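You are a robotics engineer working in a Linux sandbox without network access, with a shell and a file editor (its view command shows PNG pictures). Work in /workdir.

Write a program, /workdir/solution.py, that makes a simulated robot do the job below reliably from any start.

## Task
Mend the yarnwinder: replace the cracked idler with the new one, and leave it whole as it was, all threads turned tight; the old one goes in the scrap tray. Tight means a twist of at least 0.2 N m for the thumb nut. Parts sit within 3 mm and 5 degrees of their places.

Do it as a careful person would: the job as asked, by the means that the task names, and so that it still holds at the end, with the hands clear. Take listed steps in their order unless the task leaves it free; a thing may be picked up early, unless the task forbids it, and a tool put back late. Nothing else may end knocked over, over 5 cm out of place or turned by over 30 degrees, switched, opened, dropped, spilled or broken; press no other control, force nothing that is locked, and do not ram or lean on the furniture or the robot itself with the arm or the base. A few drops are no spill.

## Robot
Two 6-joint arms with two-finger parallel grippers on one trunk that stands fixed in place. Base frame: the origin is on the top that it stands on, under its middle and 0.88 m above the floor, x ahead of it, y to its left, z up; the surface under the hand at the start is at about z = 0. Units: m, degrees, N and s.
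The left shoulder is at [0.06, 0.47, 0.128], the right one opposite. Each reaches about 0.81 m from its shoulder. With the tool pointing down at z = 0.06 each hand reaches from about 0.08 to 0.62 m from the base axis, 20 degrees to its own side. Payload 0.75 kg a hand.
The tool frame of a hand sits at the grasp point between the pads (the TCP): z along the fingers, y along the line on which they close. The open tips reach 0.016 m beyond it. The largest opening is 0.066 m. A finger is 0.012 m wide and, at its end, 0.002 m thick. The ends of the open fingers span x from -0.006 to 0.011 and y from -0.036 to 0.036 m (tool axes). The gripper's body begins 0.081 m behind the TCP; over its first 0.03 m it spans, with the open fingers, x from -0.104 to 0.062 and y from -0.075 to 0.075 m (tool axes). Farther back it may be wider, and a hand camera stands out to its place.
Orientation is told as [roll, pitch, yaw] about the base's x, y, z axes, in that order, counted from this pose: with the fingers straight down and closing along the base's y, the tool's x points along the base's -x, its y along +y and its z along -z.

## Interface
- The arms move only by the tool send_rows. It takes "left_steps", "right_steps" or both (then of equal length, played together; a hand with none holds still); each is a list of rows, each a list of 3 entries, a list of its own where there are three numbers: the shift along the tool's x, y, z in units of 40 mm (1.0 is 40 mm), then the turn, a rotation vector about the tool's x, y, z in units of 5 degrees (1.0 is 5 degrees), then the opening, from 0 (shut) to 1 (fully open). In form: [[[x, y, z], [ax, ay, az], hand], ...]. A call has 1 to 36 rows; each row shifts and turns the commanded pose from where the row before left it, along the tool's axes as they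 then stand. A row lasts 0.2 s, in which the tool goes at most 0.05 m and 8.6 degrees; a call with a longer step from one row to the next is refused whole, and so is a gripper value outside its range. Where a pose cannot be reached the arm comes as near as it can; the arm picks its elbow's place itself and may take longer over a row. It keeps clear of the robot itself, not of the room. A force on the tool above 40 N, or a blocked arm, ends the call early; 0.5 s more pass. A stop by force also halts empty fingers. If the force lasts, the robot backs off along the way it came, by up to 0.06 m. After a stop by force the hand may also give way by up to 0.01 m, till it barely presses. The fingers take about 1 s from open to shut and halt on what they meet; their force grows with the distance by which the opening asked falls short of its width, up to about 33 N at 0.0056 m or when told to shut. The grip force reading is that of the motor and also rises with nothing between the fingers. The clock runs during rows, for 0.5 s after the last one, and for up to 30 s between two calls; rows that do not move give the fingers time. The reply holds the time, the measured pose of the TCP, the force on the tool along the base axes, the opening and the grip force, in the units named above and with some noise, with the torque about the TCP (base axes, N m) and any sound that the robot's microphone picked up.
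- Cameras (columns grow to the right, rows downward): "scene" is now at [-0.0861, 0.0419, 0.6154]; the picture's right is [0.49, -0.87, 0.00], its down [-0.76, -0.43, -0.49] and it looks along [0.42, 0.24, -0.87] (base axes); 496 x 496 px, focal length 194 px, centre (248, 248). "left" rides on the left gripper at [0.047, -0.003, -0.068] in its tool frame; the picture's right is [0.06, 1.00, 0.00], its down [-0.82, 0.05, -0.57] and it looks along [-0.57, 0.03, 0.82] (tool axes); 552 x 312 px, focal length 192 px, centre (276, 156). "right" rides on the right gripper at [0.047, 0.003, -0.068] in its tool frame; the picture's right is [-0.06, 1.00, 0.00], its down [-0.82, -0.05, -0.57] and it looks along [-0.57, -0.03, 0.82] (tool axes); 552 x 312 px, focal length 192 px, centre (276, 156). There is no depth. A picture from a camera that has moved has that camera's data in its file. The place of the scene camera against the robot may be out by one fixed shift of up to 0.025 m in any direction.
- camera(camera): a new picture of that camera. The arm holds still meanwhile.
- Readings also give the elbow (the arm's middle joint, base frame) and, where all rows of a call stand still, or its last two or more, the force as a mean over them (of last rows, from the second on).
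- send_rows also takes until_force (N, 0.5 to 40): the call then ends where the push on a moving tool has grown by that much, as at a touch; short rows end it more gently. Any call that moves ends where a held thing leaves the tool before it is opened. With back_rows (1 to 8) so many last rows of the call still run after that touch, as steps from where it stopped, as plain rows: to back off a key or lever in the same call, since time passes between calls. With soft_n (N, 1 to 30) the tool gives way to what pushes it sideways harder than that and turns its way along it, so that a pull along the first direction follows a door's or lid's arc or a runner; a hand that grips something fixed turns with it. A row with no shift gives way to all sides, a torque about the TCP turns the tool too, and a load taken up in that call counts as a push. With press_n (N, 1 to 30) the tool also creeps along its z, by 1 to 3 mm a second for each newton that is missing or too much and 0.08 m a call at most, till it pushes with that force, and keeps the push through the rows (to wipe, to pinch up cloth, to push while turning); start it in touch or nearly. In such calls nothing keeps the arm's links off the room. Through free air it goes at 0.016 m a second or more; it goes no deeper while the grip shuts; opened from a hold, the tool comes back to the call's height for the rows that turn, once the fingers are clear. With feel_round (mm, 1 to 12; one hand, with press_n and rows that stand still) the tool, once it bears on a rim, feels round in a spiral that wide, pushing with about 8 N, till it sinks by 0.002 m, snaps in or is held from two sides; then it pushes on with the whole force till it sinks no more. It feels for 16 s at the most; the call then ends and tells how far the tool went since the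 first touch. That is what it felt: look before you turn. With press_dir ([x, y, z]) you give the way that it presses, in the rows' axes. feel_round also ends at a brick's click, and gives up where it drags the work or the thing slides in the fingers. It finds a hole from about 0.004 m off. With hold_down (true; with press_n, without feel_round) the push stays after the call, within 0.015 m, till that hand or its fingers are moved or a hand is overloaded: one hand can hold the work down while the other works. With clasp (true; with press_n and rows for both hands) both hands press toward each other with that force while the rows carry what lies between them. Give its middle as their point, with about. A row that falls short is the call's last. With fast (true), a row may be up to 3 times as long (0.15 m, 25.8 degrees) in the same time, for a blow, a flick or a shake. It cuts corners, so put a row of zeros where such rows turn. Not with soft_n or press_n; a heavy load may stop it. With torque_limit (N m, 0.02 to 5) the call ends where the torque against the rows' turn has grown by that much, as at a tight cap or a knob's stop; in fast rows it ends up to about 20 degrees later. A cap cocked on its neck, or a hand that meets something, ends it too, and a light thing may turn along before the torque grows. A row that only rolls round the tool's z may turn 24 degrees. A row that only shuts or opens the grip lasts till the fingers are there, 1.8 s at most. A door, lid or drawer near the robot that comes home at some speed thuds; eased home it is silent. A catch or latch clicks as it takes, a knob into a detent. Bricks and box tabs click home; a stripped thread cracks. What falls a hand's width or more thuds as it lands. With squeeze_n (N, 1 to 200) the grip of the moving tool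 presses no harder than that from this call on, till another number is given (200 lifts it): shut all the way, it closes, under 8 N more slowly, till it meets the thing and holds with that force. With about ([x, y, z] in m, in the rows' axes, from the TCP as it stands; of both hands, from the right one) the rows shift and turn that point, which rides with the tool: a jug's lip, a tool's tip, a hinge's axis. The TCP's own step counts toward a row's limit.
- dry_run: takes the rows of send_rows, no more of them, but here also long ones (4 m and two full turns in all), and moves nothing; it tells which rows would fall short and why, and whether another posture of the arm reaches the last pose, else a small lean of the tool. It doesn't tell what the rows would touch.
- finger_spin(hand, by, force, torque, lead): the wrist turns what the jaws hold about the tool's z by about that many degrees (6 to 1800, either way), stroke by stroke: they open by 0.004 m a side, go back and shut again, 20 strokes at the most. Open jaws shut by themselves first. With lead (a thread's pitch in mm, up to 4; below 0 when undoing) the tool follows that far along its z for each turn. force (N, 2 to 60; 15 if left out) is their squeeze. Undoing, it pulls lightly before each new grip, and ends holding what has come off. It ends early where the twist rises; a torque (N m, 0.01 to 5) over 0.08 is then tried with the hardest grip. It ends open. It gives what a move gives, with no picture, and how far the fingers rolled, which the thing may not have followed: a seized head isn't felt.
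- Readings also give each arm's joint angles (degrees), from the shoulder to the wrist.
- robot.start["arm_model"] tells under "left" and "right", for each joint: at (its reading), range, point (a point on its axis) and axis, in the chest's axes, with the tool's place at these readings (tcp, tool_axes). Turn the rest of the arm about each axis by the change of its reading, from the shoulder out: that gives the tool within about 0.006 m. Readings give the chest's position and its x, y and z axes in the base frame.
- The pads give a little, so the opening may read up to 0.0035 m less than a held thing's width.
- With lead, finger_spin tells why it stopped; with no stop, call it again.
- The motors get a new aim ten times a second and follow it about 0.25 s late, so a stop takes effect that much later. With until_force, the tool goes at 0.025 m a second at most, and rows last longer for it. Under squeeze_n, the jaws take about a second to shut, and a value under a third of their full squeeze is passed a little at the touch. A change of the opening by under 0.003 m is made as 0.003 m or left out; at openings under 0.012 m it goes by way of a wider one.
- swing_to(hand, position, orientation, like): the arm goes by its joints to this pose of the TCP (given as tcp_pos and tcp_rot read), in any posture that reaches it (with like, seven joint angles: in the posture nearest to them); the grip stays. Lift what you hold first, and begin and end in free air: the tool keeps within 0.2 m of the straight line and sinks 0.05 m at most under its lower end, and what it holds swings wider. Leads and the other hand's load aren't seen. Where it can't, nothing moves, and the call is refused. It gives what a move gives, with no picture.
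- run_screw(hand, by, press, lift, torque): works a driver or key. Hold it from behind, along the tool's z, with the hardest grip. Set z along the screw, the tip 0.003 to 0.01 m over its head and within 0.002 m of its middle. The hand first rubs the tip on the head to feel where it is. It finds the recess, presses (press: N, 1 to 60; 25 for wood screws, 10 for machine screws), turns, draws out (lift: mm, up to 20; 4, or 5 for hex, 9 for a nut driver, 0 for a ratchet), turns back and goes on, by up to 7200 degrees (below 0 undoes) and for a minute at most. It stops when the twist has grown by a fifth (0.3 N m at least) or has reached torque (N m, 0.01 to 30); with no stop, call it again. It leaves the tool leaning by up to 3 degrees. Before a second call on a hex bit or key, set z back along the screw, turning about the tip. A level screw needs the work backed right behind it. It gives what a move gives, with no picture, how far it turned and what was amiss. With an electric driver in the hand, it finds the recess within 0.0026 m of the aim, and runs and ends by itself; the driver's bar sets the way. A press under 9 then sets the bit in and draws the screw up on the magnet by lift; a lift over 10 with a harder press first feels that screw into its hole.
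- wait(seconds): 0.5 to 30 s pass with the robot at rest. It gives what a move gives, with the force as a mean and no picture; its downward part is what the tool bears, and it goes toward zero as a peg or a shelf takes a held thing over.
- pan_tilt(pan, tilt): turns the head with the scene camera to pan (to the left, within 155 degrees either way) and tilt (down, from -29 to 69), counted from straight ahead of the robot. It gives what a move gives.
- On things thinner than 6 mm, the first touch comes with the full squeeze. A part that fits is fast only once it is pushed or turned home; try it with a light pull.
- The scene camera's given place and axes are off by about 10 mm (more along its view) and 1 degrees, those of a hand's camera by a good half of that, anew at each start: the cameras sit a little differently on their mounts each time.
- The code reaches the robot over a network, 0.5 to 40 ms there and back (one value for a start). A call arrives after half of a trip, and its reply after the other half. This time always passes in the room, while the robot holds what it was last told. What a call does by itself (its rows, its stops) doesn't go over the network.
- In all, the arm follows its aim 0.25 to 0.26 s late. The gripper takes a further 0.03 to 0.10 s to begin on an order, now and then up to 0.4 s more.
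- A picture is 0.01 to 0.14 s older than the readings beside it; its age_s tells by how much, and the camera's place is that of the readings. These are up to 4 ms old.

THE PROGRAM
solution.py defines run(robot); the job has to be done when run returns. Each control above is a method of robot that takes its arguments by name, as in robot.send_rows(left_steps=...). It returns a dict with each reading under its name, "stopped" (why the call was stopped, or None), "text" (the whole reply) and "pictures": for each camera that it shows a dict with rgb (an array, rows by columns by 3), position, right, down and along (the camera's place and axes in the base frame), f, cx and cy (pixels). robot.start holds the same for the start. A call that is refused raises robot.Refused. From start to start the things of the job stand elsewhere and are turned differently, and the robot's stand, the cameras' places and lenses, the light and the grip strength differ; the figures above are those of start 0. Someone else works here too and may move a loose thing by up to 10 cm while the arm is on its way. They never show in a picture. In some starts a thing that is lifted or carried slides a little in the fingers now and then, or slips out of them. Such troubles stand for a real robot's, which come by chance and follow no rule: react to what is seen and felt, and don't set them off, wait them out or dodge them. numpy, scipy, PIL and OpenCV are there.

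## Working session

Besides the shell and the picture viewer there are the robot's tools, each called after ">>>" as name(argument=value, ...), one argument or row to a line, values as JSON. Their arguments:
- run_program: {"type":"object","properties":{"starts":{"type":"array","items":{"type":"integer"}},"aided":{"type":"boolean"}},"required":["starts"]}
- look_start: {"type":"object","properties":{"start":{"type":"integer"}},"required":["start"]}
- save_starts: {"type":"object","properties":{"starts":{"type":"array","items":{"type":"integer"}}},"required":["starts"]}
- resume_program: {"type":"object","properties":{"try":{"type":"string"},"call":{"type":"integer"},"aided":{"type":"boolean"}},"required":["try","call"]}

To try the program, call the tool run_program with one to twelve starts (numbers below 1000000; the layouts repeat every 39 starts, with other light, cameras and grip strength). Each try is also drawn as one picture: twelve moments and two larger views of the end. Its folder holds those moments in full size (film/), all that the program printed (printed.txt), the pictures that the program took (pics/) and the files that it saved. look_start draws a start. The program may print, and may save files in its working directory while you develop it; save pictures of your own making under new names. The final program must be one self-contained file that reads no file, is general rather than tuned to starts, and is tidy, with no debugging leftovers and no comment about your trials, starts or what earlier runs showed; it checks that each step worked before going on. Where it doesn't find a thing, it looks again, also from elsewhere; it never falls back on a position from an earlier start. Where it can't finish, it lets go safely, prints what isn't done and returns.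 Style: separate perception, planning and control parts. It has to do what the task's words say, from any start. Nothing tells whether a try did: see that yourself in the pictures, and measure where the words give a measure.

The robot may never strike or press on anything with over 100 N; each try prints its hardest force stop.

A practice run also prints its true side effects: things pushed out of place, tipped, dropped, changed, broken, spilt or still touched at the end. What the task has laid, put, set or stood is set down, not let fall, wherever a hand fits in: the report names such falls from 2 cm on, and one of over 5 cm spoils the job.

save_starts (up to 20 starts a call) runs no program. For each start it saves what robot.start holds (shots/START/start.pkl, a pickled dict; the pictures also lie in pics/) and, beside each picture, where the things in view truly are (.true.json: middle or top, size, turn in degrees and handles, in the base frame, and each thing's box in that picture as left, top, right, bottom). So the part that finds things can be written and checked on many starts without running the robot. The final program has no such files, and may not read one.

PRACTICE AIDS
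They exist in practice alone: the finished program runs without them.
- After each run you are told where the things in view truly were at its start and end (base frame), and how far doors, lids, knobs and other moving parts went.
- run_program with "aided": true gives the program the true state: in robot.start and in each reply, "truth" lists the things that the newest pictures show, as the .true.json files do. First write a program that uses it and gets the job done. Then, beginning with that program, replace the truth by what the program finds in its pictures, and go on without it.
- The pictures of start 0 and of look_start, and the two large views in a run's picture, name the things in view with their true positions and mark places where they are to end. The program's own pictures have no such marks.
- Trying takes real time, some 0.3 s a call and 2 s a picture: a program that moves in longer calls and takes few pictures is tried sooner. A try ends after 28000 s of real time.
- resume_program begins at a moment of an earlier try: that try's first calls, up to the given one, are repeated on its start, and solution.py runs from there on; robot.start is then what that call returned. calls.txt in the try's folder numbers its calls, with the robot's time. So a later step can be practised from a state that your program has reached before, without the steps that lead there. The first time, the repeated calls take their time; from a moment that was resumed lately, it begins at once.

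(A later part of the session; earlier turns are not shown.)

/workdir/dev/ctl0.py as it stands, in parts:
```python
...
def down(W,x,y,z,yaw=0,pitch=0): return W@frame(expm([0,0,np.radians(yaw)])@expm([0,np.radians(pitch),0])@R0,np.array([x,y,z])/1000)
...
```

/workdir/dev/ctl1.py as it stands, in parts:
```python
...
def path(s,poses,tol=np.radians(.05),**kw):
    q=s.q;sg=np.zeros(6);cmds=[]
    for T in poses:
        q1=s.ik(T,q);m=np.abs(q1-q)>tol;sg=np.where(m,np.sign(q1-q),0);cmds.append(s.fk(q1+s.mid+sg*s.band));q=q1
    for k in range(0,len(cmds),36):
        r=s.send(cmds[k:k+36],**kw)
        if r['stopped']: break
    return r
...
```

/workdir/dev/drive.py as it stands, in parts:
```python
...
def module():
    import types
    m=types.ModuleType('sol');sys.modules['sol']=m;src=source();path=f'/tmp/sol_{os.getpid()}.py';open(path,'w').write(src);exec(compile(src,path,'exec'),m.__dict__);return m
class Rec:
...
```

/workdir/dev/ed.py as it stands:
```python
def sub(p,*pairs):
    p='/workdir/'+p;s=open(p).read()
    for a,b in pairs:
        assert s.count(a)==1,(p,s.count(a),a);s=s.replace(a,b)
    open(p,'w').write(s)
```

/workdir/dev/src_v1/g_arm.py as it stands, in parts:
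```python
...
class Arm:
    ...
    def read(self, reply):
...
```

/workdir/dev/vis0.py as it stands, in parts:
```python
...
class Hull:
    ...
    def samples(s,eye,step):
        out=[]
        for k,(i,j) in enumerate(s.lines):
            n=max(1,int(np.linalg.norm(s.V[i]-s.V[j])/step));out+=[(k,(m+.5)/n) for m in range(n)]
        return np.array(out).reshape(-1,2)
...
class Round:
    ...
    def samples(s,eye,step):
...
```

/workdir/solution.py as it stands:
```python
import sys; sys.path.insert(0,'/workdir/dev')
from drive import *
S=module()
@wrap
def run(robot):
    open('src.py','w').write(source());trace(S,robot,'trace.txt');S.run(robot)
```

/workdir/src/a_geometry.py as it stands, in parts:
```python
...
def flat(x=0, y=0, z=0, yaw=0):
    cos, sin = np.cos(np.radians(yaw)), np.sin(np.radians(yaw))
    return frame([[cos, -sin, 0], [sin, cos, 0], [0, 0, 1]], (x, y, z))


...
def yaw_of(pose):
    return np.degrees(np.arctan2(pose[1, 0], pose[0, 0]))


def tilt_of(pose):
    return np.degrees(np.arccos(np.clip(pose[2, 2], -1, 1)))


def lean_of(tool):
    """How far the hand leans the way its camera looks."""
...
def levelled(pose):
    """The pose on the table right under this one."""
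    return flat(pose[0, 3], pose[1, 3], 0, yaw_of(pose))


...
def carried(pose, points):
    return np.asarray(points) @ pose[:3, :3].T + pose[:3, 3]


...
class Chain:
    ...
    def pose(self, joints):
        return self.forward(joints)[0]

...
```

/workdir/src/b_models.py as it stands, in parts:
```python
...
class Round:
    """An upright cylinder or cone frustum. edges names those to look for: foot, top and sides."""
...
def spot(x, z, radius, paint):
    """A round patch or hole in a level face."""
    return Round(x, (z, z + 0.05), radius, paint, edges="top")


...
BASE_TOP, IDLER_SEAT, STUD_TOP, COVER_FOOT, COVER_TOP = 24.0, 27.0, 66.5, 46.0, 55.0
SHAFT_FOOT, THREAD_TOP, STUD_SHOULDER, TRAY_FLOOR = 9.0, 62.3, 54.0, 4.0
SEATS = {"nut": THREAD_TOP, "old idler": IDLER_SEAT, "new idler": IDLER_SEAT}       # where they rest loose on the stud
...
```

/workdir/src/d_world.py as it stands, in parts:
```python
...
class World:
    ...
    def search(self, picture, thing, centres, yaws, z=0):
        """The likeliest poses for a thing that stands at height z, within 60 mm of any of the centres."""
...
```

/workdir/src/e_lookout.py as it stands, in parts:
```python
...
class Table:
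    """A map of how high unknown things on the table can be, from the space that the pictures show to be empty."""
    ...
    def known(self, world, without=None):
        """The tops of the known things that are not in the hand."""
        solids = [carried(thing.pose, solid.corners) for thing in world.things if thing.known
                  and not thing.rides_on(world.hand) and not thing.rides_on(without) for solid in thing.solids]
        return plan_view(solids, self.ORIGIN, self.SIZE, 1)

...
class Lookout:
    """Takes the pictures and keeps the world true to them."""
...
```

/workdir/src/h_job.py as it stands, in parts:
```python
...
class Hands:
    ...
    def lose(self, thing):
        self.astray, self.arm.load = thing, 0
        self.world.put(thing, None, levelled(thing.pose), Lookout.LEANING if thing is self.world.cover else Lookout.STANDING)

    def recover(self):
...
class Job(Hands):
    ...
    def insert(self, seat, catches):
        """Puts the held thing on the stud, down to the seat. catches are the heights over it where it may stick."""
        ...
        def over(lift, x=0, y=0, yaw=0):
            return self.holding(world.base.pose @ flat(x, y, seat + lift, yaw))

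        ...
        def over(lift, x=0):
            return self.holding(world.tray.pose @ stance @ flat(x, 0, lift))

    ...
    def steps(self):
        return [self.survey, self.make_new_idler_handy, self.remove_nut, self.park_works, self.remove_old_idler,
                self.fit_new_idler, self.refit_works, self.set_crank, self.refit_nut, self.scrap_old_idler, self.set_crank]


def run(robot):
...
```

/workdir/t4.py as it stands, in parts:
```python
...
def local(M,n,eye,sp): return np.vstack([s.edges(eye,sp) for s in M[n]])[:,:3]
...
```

View /workdir/runs/045_start208/film.png

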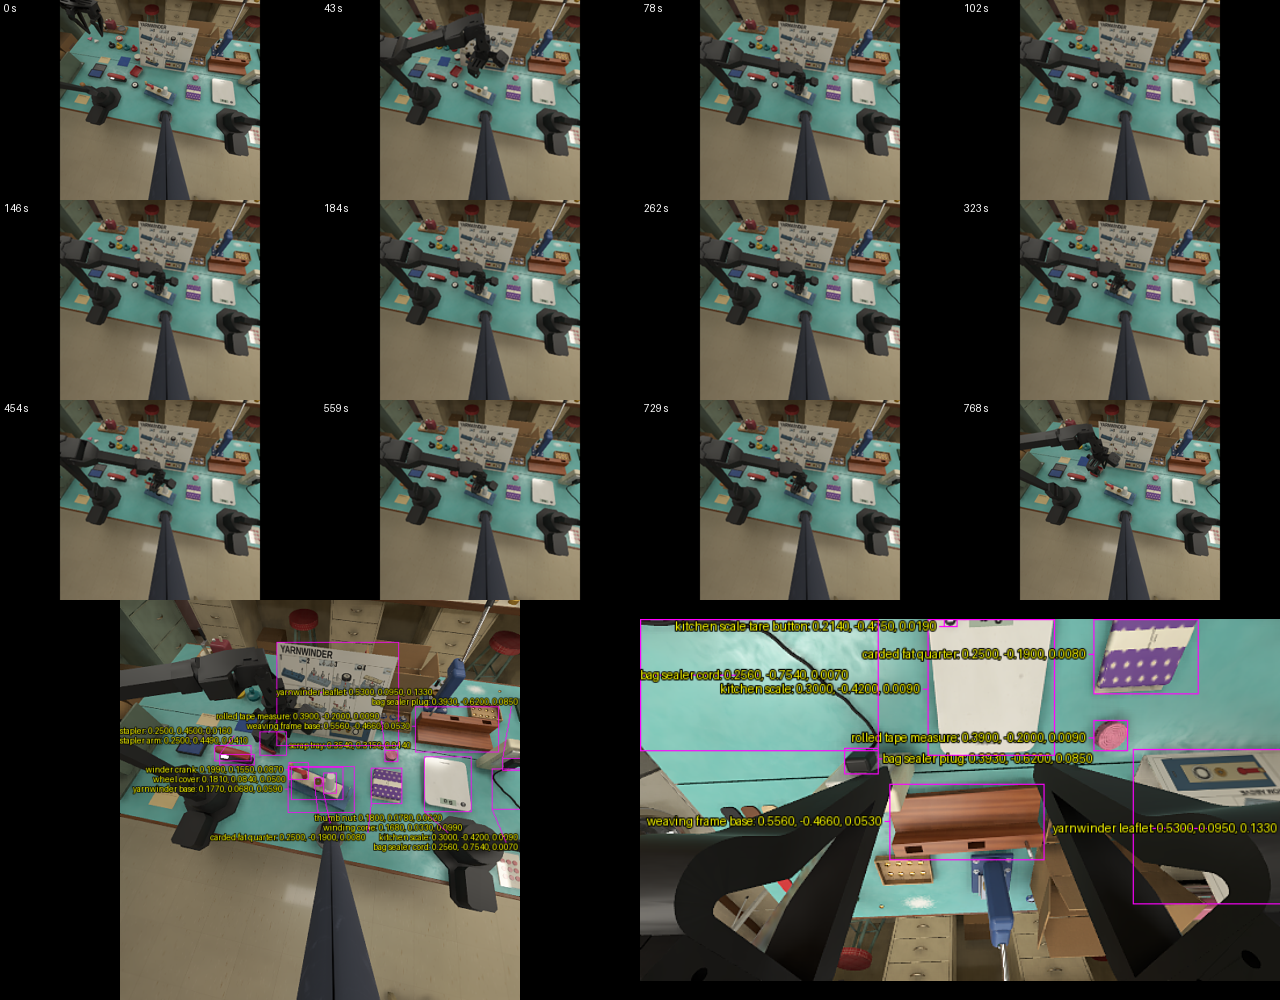

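```bash
cd /workdir; cat src/*.py > /tmp/final.py; python3 -m pyflakes /tmp/final.py 2>&1 | head; python3 - <<'EOF'
import re,ast
src=open('/tmp/final.py').read();t=ast.parse(src)
names=set()
for n in ast.walk(t):
    if isinstance(n,(ast.FunctionDef,ast.ClassDef)): names.add(n.name)
    if isinstance(n,ast.Assign):
        for x in n.targets:
            for y in ast.walk(x):
                if isinstance(y,ast.Name): names.add(y.id)
                if isinstance(y,ast.Attribute): names.add(y.attr)
for n in sorted(names):
    if len(re.findall(r'\b'+n+r'\b',src))<2: print('once',n)
L=src.split('\n');print(len(L),'lines; >120:',[(i+1,len(l)) for i,l in enumerate(L) if len(l)>120])
EOF
grep -n "tilt_of" dev/*.py t*.py | cut -d: -f1 | sort | uniq -c
```

```text
python3.13: No module named pyflakes
once tilt_of
1541 lines; >120: [(303, 122), (305, 127), (441, 127), (723, 127), (761, 126), (843, 121), (847, 124), (913, 123), (1260, 125), (1362, 122), (1383, 127), (1527, 123)]
      1 dev/drive.py
      1 dev/solution_v1.py
      2 t16.py
      2 t17.py
```

```bash
cd /workdir; for s in 175 102 160 200 201 202 203 204 205 206 207 208; do f=runs/045_start$s/trace.txt; echo "$s NO=$(grep -c ' NO ' $f) $(grep ' NO ' $f | cut -c1-90 | head -4 | tr '\n' '|')"; done; grep -n -B8 -A14 "nut slipped" runs/045_start160/trace.txt | cut -c1-250
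```

```text
175 NO=2 [5]   look base NO bas83/120 cov59/77 cra8/52 con8/45 nut2/17 old0/0 han109/133 ag [] d [0|[144]   look base NO bas34/39 old0/0 han117/118 ag [0.] d [0. 0. 0. 0.] tcp [-11.6  -0.3  |
102 NO=1 [5]   look base NO bas74/106 cov55/76 cra6/32 con2/43 nut0/16 old0/0 han132/145 ag [] d [0|
160 NO=13 [5]   look base NO bas17/113 cov0/75 cra1/46 con1/42 nut5/17 old0/0 han111/156 ag [] d [0.|[479]   look old idler NO old0/189 han143/150 ag [] d [0. 0. 0. 0.] tcp [ 2.  -0.4 43.7  0|[482]   look old idler NO old0/116 han130/145 ag [] d [0. 0. 0. 0.] tcp [  1.4   0.  122. |[482]   look old idler NO old0/79 han130/145 ag [] d [0. 0. 0. 0.] tcp [ 120.4  107.2  122|
200 NO=0 
201 NO=0 
202 NO=1 [5]   look base NO bas3/121 cov5/85 cra0/43 con2/44 nut0/13 old0/0 han133/159 ag [] d [0. |
203 NO=11 [269]   look nut NO nut0/55 han160/160 ag [] d [0. 0. 0. 0.] tcp [-1.8  0.6 44.5  0.   0.4|[272]   look nut NO nut0/24 han155/159 ag [] d [0. 0. 0. 0.] tcp [  0.8   0.4 121.2  -0.1 |[272]   look nut NO nut0/24 han155/159 ag [] d [0. 0. 0. 0.] tcp [ 50.8 -10.5 121.3 -57.2 |[272]   look nut NO nut0/31 han155/159 ag [] d [0. 0. 0. 0.] tcp [-50.2 -59.5 121.3 -57.2 |
204 NO=1 [16]   look new idler NO new16/77 han146/165 ag [] d [0. 0. 0. 0.] tcp [-31.5   7.3 272.2 |
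205 NO=0 
206 NO=0 
207 NO=0 
208 NO=0 
220-[283]   look nut OK nut28/28 han122/148 ag [0.61] d [-1.6  1.1  0.6  0. ] tcp [  2.1  -1.9 118.5  -0.2   0.3]
221-[284]   route to [ 281.6   34.6   46.  -168.     0. ] z 103 rows 6
222-[286]   look nut OK nut63/63 han158/158 ag [0.52] d [ 0.7 -0.6 -0.2 -0. ] tcp [-0.2  0.3 44.8 -0.1  0.5]
223-[287]   settle [ 0.2 -0.2  1.5  0.3 -0.1  0.1] droop [-0.1 -1.4 -0.1  0.3  0.  -0.3]
224-[289]   look nut OK nut71/80 han159/159 ag [0.43] d [-0.1  0.  -0.3  0. ] tcp [-0.2  0.1 19.8 -0.   0.1]
225-[289]   settle [ 0.2  0.1  1.2  0.1 -0.1  0. ] droop [-0.1 -1.5 -0.   0.3  0.  -0.3]
226-[292]   push miss [0.2 0.  0.6] held z 10.4
227-[293]   load nut nut56/63 [  0.6  -0.  -29.3   0.1   2.1] w 25.9
228:[294] PRINT Beginning anew, because the nut slipped out of the fingers. yarbas[206,150,59]y-158t0 newidl[216,154,35]y-105t0 whecov[222,156,51]y-158t0 thunut[276,48,7]y59t0 wincra[289,182,87]y-158t2 wincon[173,136,99]y-152t0 scrtra[350,309,14]y-94
229-[296]   push miss [-0.1  0.8 -9.4] held z 
230-[296]   route to [ 326.    42.5  160.  -168.2    0. ] z 84 149 160 rows 8 5
231-[299]   look nut OK nut25/25 han121/151 ag [0.43] d [  3.6 -11.8  -0.2  -0. ] tcp [-48.3  10.8 172.3   0.    1.4]
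232-[299]   route to [ 276.    43.9  121.  -168.1    0. ] z 172 152 rows 5 5
233-[302]   look nut OK nut26/26 han129/150 ag [0.62] d [-0.4  0.7  0.5 -0. ] tcp [ -0.9  -0.6 129.4  -0.    1.1]
234-[303]   route to [ 276.3   43.7   46.  -168.1    0. ] z 116 46 rows 7
235-[305]   look nut OK nut56/57 han155/157 ag [0.5] d [ 1.2 -0.8 -0.5 -0. ] tcp [-1.8  0.8 54.9 -0.1  1.2]
236-[310]   settle [-0.5 -0.5 -0.9  0.1 -0.2  0.1] droop [-0.  -0.2 -0.4  0.1  0.1 -0.2]
237-[312]   look nut OK nut66/79 han158/158 ag [0.45] d [ 0.1 -0.1  0.3 -0. ] tcp [ 0.3  0.1 23.1 -0.1  0.2]
238-[313]   settle [-0.2  0.3 -0.6  0.1 -0.2  0.1] droop [-0.  -0.2 -0.2  0.1  0.  -0.2]
239-[316]   push miss [0.4 0.7 0.7] held z 10.3
240-[317]   load nut nut66/74 [ -0.7  -0.1 -22.4  -0.    0.8] w 26.3
241-[317]   route to [ 216.9  150.8  172.6 -158.8    0.8] z 36 87 155 rows 16
242-[319]   load nut nut54/67 [ -0.7  -0.1 -22.3  -0.    0.9] w 26.3
```

```bash
cd /workdir; awk 'length>120{print FILENAME":"FNR": "$0}' src/*.py
```

```text
src/b_models.py:153:              Round(0, (26.2, STUD_SHOULDER), 4, "any", edges=""), Round(0, (STUD_SHOULDER, STUD_TOP), 3, "any", edges=""),
src/b_models.py:155:     "cover": [box((-101.5, 90.5), (-27, 27), (COVER_FOOT, COVER_TOP), "cover side", "cover"), spot(0, COVER_TOP, 5.7, "hole")],
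src/c_pictures.py:115:             samples.append(np.c_[carried(pose, local[:, :3]), local[:, 3:] @ pose[:3, :3].T, np.full(len(local), solid.rough)])
src/e_lookout.py:42:         return self.known(world, without).ravel()[np.linalg.norm(self.cells - place[:2, 3], axis=1) < self.STEP].max(initial=0)
src/e_lookout.py:80:         seen = world.search(picture, world.base, world.base.pose[None, :2, 3], yaw_of(world.base.pose) + np.array([-4, 4]))[0]
src/e_lookout.py:162:             yield None, world.search(picture, thing, near, yaw_of(thing.pose) + np.array([-15, 0, 15]))[0], self.STANDING
src/e_lookout.py:166:             if not any(SEATS.get(other.name) == SEATS[thing.name] and other.parent is world.base for other in world.things):
src/f_planner.py:56:         discs = [cv2.getStructuringElement(cv2.MORPH_ELLIPSE, (2 * (margin // Table.STEP) + 1,) * 2) for margin in margins]
src/h_job.py:135:         self.world.put(thing, None, levelled(thing.pose), Lookout.LEANING if thing is self.world.cover else Lookout.STANDING)
src/h_job.py:237:         """One stroke in small steps, which ends where the nut is tight or the fingers slide. Gives the greatest twist."""
src/h_job.py:258:             wiggles = [[over(catch - 6, size * np.cos(phase), size * np.sin(phase), world.laden * 2 * size * np.sin(2 * phase))
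src/h_job.py:402:                 self.fit_new_idler, self.refit_works, self.set_crank, self.refit_nut, self.scrap_old_idler, self.set_crank]
```

```bash
cd /workdir; rm -rf dev/src_v2; cp -r src dev/src_v2; cat > /tmp/e1.py <<'EOF'
import sys; sys.path.insert(0,'dev')
from ed import sub
sub('src/a_geometry.py',('''def tilt_of(pose):
    return np.degrees(np.arccos(np.clip(pose[2, 2], -1, 1)))


''',''))
sub('dev/drive.py',("m.__dict__);return m","m.__dict__);m.tilt_of=lambda p:np.degrees(np.arccos(np.clip(p[2,2],-1,1)));return m"))
sub('src/b_models.py',
('''Round(0, (26.2, STUD_SHOULDER), 4, "any", edges=""), Round(0, (STUD_SHOULDER, STUD_TOP), 3, "any", edges=""),''',
'''Round(0, (26.2, STUD_SHOULDER), 4, "any", edges=""),
             Round(0, (STUD_SHOULDER, STUD_TOP), 3, "any", edges=""),'''),
('''"cover side", "cover"), spot(0, COVER_TOP, 5.7, "hole")],''','''"cover side", "cover"),
              spot(0, COVER_TOP, 5.7, "hole")],'''))
sub('src/c_pictures.py',
('''            samples.append(np.c_[carried(pose, local[:, :3]), local[:, 3:] @ pose[:3, :3].T, np.full(len(local), solid.rough)])
''','''            samples.append(np.c_[carried(pose, local[:, :3]), local[:, 3:] @ pose[:3, :3].T,
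                                 np.full(len(local), solid.rough)])
'''))
sub('src/e_lookout.py',
('''        return self.known(world, without).ravel()[np.linalg.norm(self.cells - place[:2, 3], axis=1) < self.STEP].max(initial=0)

    def block(self, place, radius, height):
        near = np.linalg.norm(self.cells - place[:2, 3], axis=1) < radius
''','''        return self.known(world, without).ravel()[self.round(place, self.STEP)].max(initial=0)

    def round(self, place, radius):
        return np.linalg.norm(self.cells - place[:2, 3], axis=1) < radius

    def block(self, place, radius, height):
        """Notes that something unseen stands at a place."""
        near = self.round(place, radius)
'''.replace('self.round(','self.around(').replace('def round(','def around(')),
('''        seen = world.search(picture, world.base, world.base.pose[None, :2, 3], yaw_of(world.base.pose) + np.array([-4, 4]))[0]
        world.head.local = flat(*(world.base.pose - seen)[:2, 3]) @ world.head.local
''','''        true = world.base.pose
        seen = world.search(picture, world.base, true[None, :2, 3], yaw_of(true) + np.array([-4, 4]))[0]
        world.head.local = flat(*(true - seen)[:2, 3]) @ world.head.local
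'''),
('''            yield None, world.search(picture, thing, near, yaw_of(thing.pose) + np.array([-15, 0, 15]))[0], self.STANDING
''','''            near_yaws = yaw_of(thing.pose) + np.array([-15, 0, 15])
            yield None, world.search(picture, thing, near, near_yaws)[0], self.STANDING
'''),
('''            if not any(SEATS.get(other.name) == SEATS[thing.name] and other.parent is world.base for other in world.things):
''','''            taken = [SEATS.get(other.name) for other in world.things if other.parent is world.base]
            if SEATS[thing.name] not in taken:
'''))
sub('src/f_planner.py',
('''        discs = [cv2.getStructuringElement(cv2.MORPH_ELLIPSE, (2 * (margin // Table.STEP) + 1,) * 2) for margin in margins]
''','''        discs = [cv2.getStructuringElement(cv2.MORPH_ELLIPSE, (2 * (margin // Table.STEP) + 1,) * 2)
                 for margin in margins]
'''))
sub('src/h_job.py',
('''        self.astray, self.arm.load = thing, 0
        self.world.put(thing, None, levelled(thing.pose), Lookout.LEANING if thing is self.world.cover else Lookout.STANDING)
''','''        """Notes that a thing has got away, most likely straight down."""
        self.astray, self.arm.load = thing, 0
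        deviations = Lookout.LEANING if thing is self.world.cover else Lookout.STANDING
        self.world.put(thing, None, levelled(thing.pose), deviations)
'''),
('''"""One stroke in small steps, which ends where the nut is tight or the fingers slide. Gives the greatest twist."""''',
'''"""One stroke in small steps, till the nut is tight or the fingers slide. Gives the greatest twist."""'''),
('''            wiggles = [[over(catch - 6, size * np.cos(phase), size * np.sin(phase), world.laden * 2 * size * np.sin(2 * phase))
                        for phase in np.arange(12) * np.pi / 6] + [over(catch - 6)] for size in (0.8, 1.5, 2.2)]
''','''            phases = np.arange(12) * np.pi / 6
            circle = np.c_[np.cos(phases), np.sin(phases), world.laden * 2 * np.sin(2 * phases)]
            wiggles = [[over(catch - 6, *off) for off in size * circle] + [over(catch - 6)] for size in (0.8, 1.5, 2.2)]
'''),
('''        return [self.survey, self.make_new_idler_handy, self.remove_nut, self.park_works, self.remove_old_idler,
                self.fit_new_idler, self.refit_works, self.set_crank, self.refit_nut, self.scrap_old_idler, self.set_crank]
''','''        return [self.survey, self.make_new_idler_handy, self.remove_nut, self.park_works, self.remove_old_idler,
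                self.fit_new_idler, self.refit_works, self.set_crank, self.refit_nut, self.scrap_old_idler,
                self.set_crank]
'''))
EOF
python3 /tmp/e1.py; awk 'length>120{print FILENAME":"FNR": "$0}' src/*.py; diff -r dev/src_v2 src | grep -c '^[<>]'; cat t7.py; cat t18.py
```

```text
49
import sys; sys.path.insert(0,'dev')
from fake import *
for k in map(int,sys.argv[1:]):
    os.makedirs(f'/tmp/fk{k}',exist_ok=True);os.chdir(f'/tmp/fk{k}')
    S=module();f=Fake(S,k);r=Rec(f);trace(S,r,'trace.txt');t0=time.time();S.run(r);print(k,f.result(),len(r.log),sum(n=='camera' for n,_,_ in r.log),round(time.time()-t0))
import sys; sys.path.insert(0,'dev')
from fake import *
for k in map(int,sys.argv[1:]):
    os.makedirs(f'/tmp/fk{k}',exist_ok=True);os.chdir(f'/tmp/fk{k}')
    S=module();f=Fake(S,k);r=Rec(f);P=trace(S,r,'trace.txt');fumble(S,r,P,np.random.default_rng(k),dict(remove_nut=.7,remove_old_idler=.6,fit_new_idler=.6,refit_nut=.6,scrap_old_idler=.5,park_works=.3,refit_works=.3));t0=time.time();S.run(r);print(k,f.result(),len(r.log),sum(n=='camera' for n,_,_ in r.log),round(time.time()-t0))
```

```bash
cd /workdir; (OMP_NUM_THREADS=1 timeout 550 python3 t7.py 175 111 120 2>&1 | tail -12) & (OMP_NUM_THREADS=1 timeout 550 python3 t18.py 103 104 105 2>&1 | tail -40); wait
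```

```text
   FAKE: fall nut 64.1
[124] Beginning anew, because the nut slipped out of the fingers.
   FAKE: fall new idler 22.3
[237] Beginning anew, because the new idler slipped out of the fingers.
[496] The nut is tight at a reading of 0.47 N m.
   FAKE: fall old idler 14.6
[512] Beginning anew, because the old idler slipped out of the fingers.
[545] The yarnwinder is mended.
103 nut:base55 cover:base0 old idler:tray4 new idler:base27 tight 0.35 crank 0.0 547 90 72
   FAKE: fall old idler 54.5
[186] Beginning anew, because the old idler slipped out of the fingers.
   FAKE: fall nut 123.1
[293] Beginning anew, because the nut slipped out of the fingers.
[492] The nut is tight at a reading of 0.46 N m.
[521] The yarnwinder is mended.
104 nut:base55 cover:base0 old idler:tray4 new idler:base27 tight 0.34 crank 0.0 523 85 67
   FAKE: fall nut 20.9
[139] Beginning anew, because the nut slipped out of the fingers.
   FAKE: fall old idler 11.8
[205] Beginning anew, because the old idler slipped out of the fingers.
[478] The nut is tight at a reading of 0.46 N m.
   FAKE: fall old idler 31.9
[499] Beginning anew, because the old idler slipped out of the fingers.
[507] The yarnwinder is mended.
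105 nut:base55 cover:base0 old idler:tray4 new idler:base27 tight 0.34 crank 0.0 509 84 72
[439] The nut is tight at a reading of 0.49 N m.
[468] The yarnwinder is mended.
175 nut:base55 cover:base0 old idler:tray4 new idler:base27 tight 0.37 crank 0.0 470 74 70
[480] The nut is tight at a reading of 0.47 N m.
[509] The yarnwinder is mended.
111 nut:base55 cover:base0 old idler:tray4 new idler:base27 tight 0.35 crank 0.0 511 80 69
[11] Beginning anew, because the base is not where it was.
[459] The nut is tight at a reading of 0.47 N m.
[488] The yarnwinder is mended.
120 nut:base55 cover:base0 old idler:tray4 new idler:base27 tight 0.35 crank 0.0 490 80 74
```

```bash
cd /workdir; cat src/*.py > solution.py; cp solution.py dev/solution_v3.py; python3 -c "import solution; print(solution.run)"; grep -n "open(\|truth\|pickle" solution.py; md5sum solution.py
```

```text
<function run at 0x7f5f0f7ffa60>
1a6c2fd2da31e21e00d363ded7442943  solution.py
```

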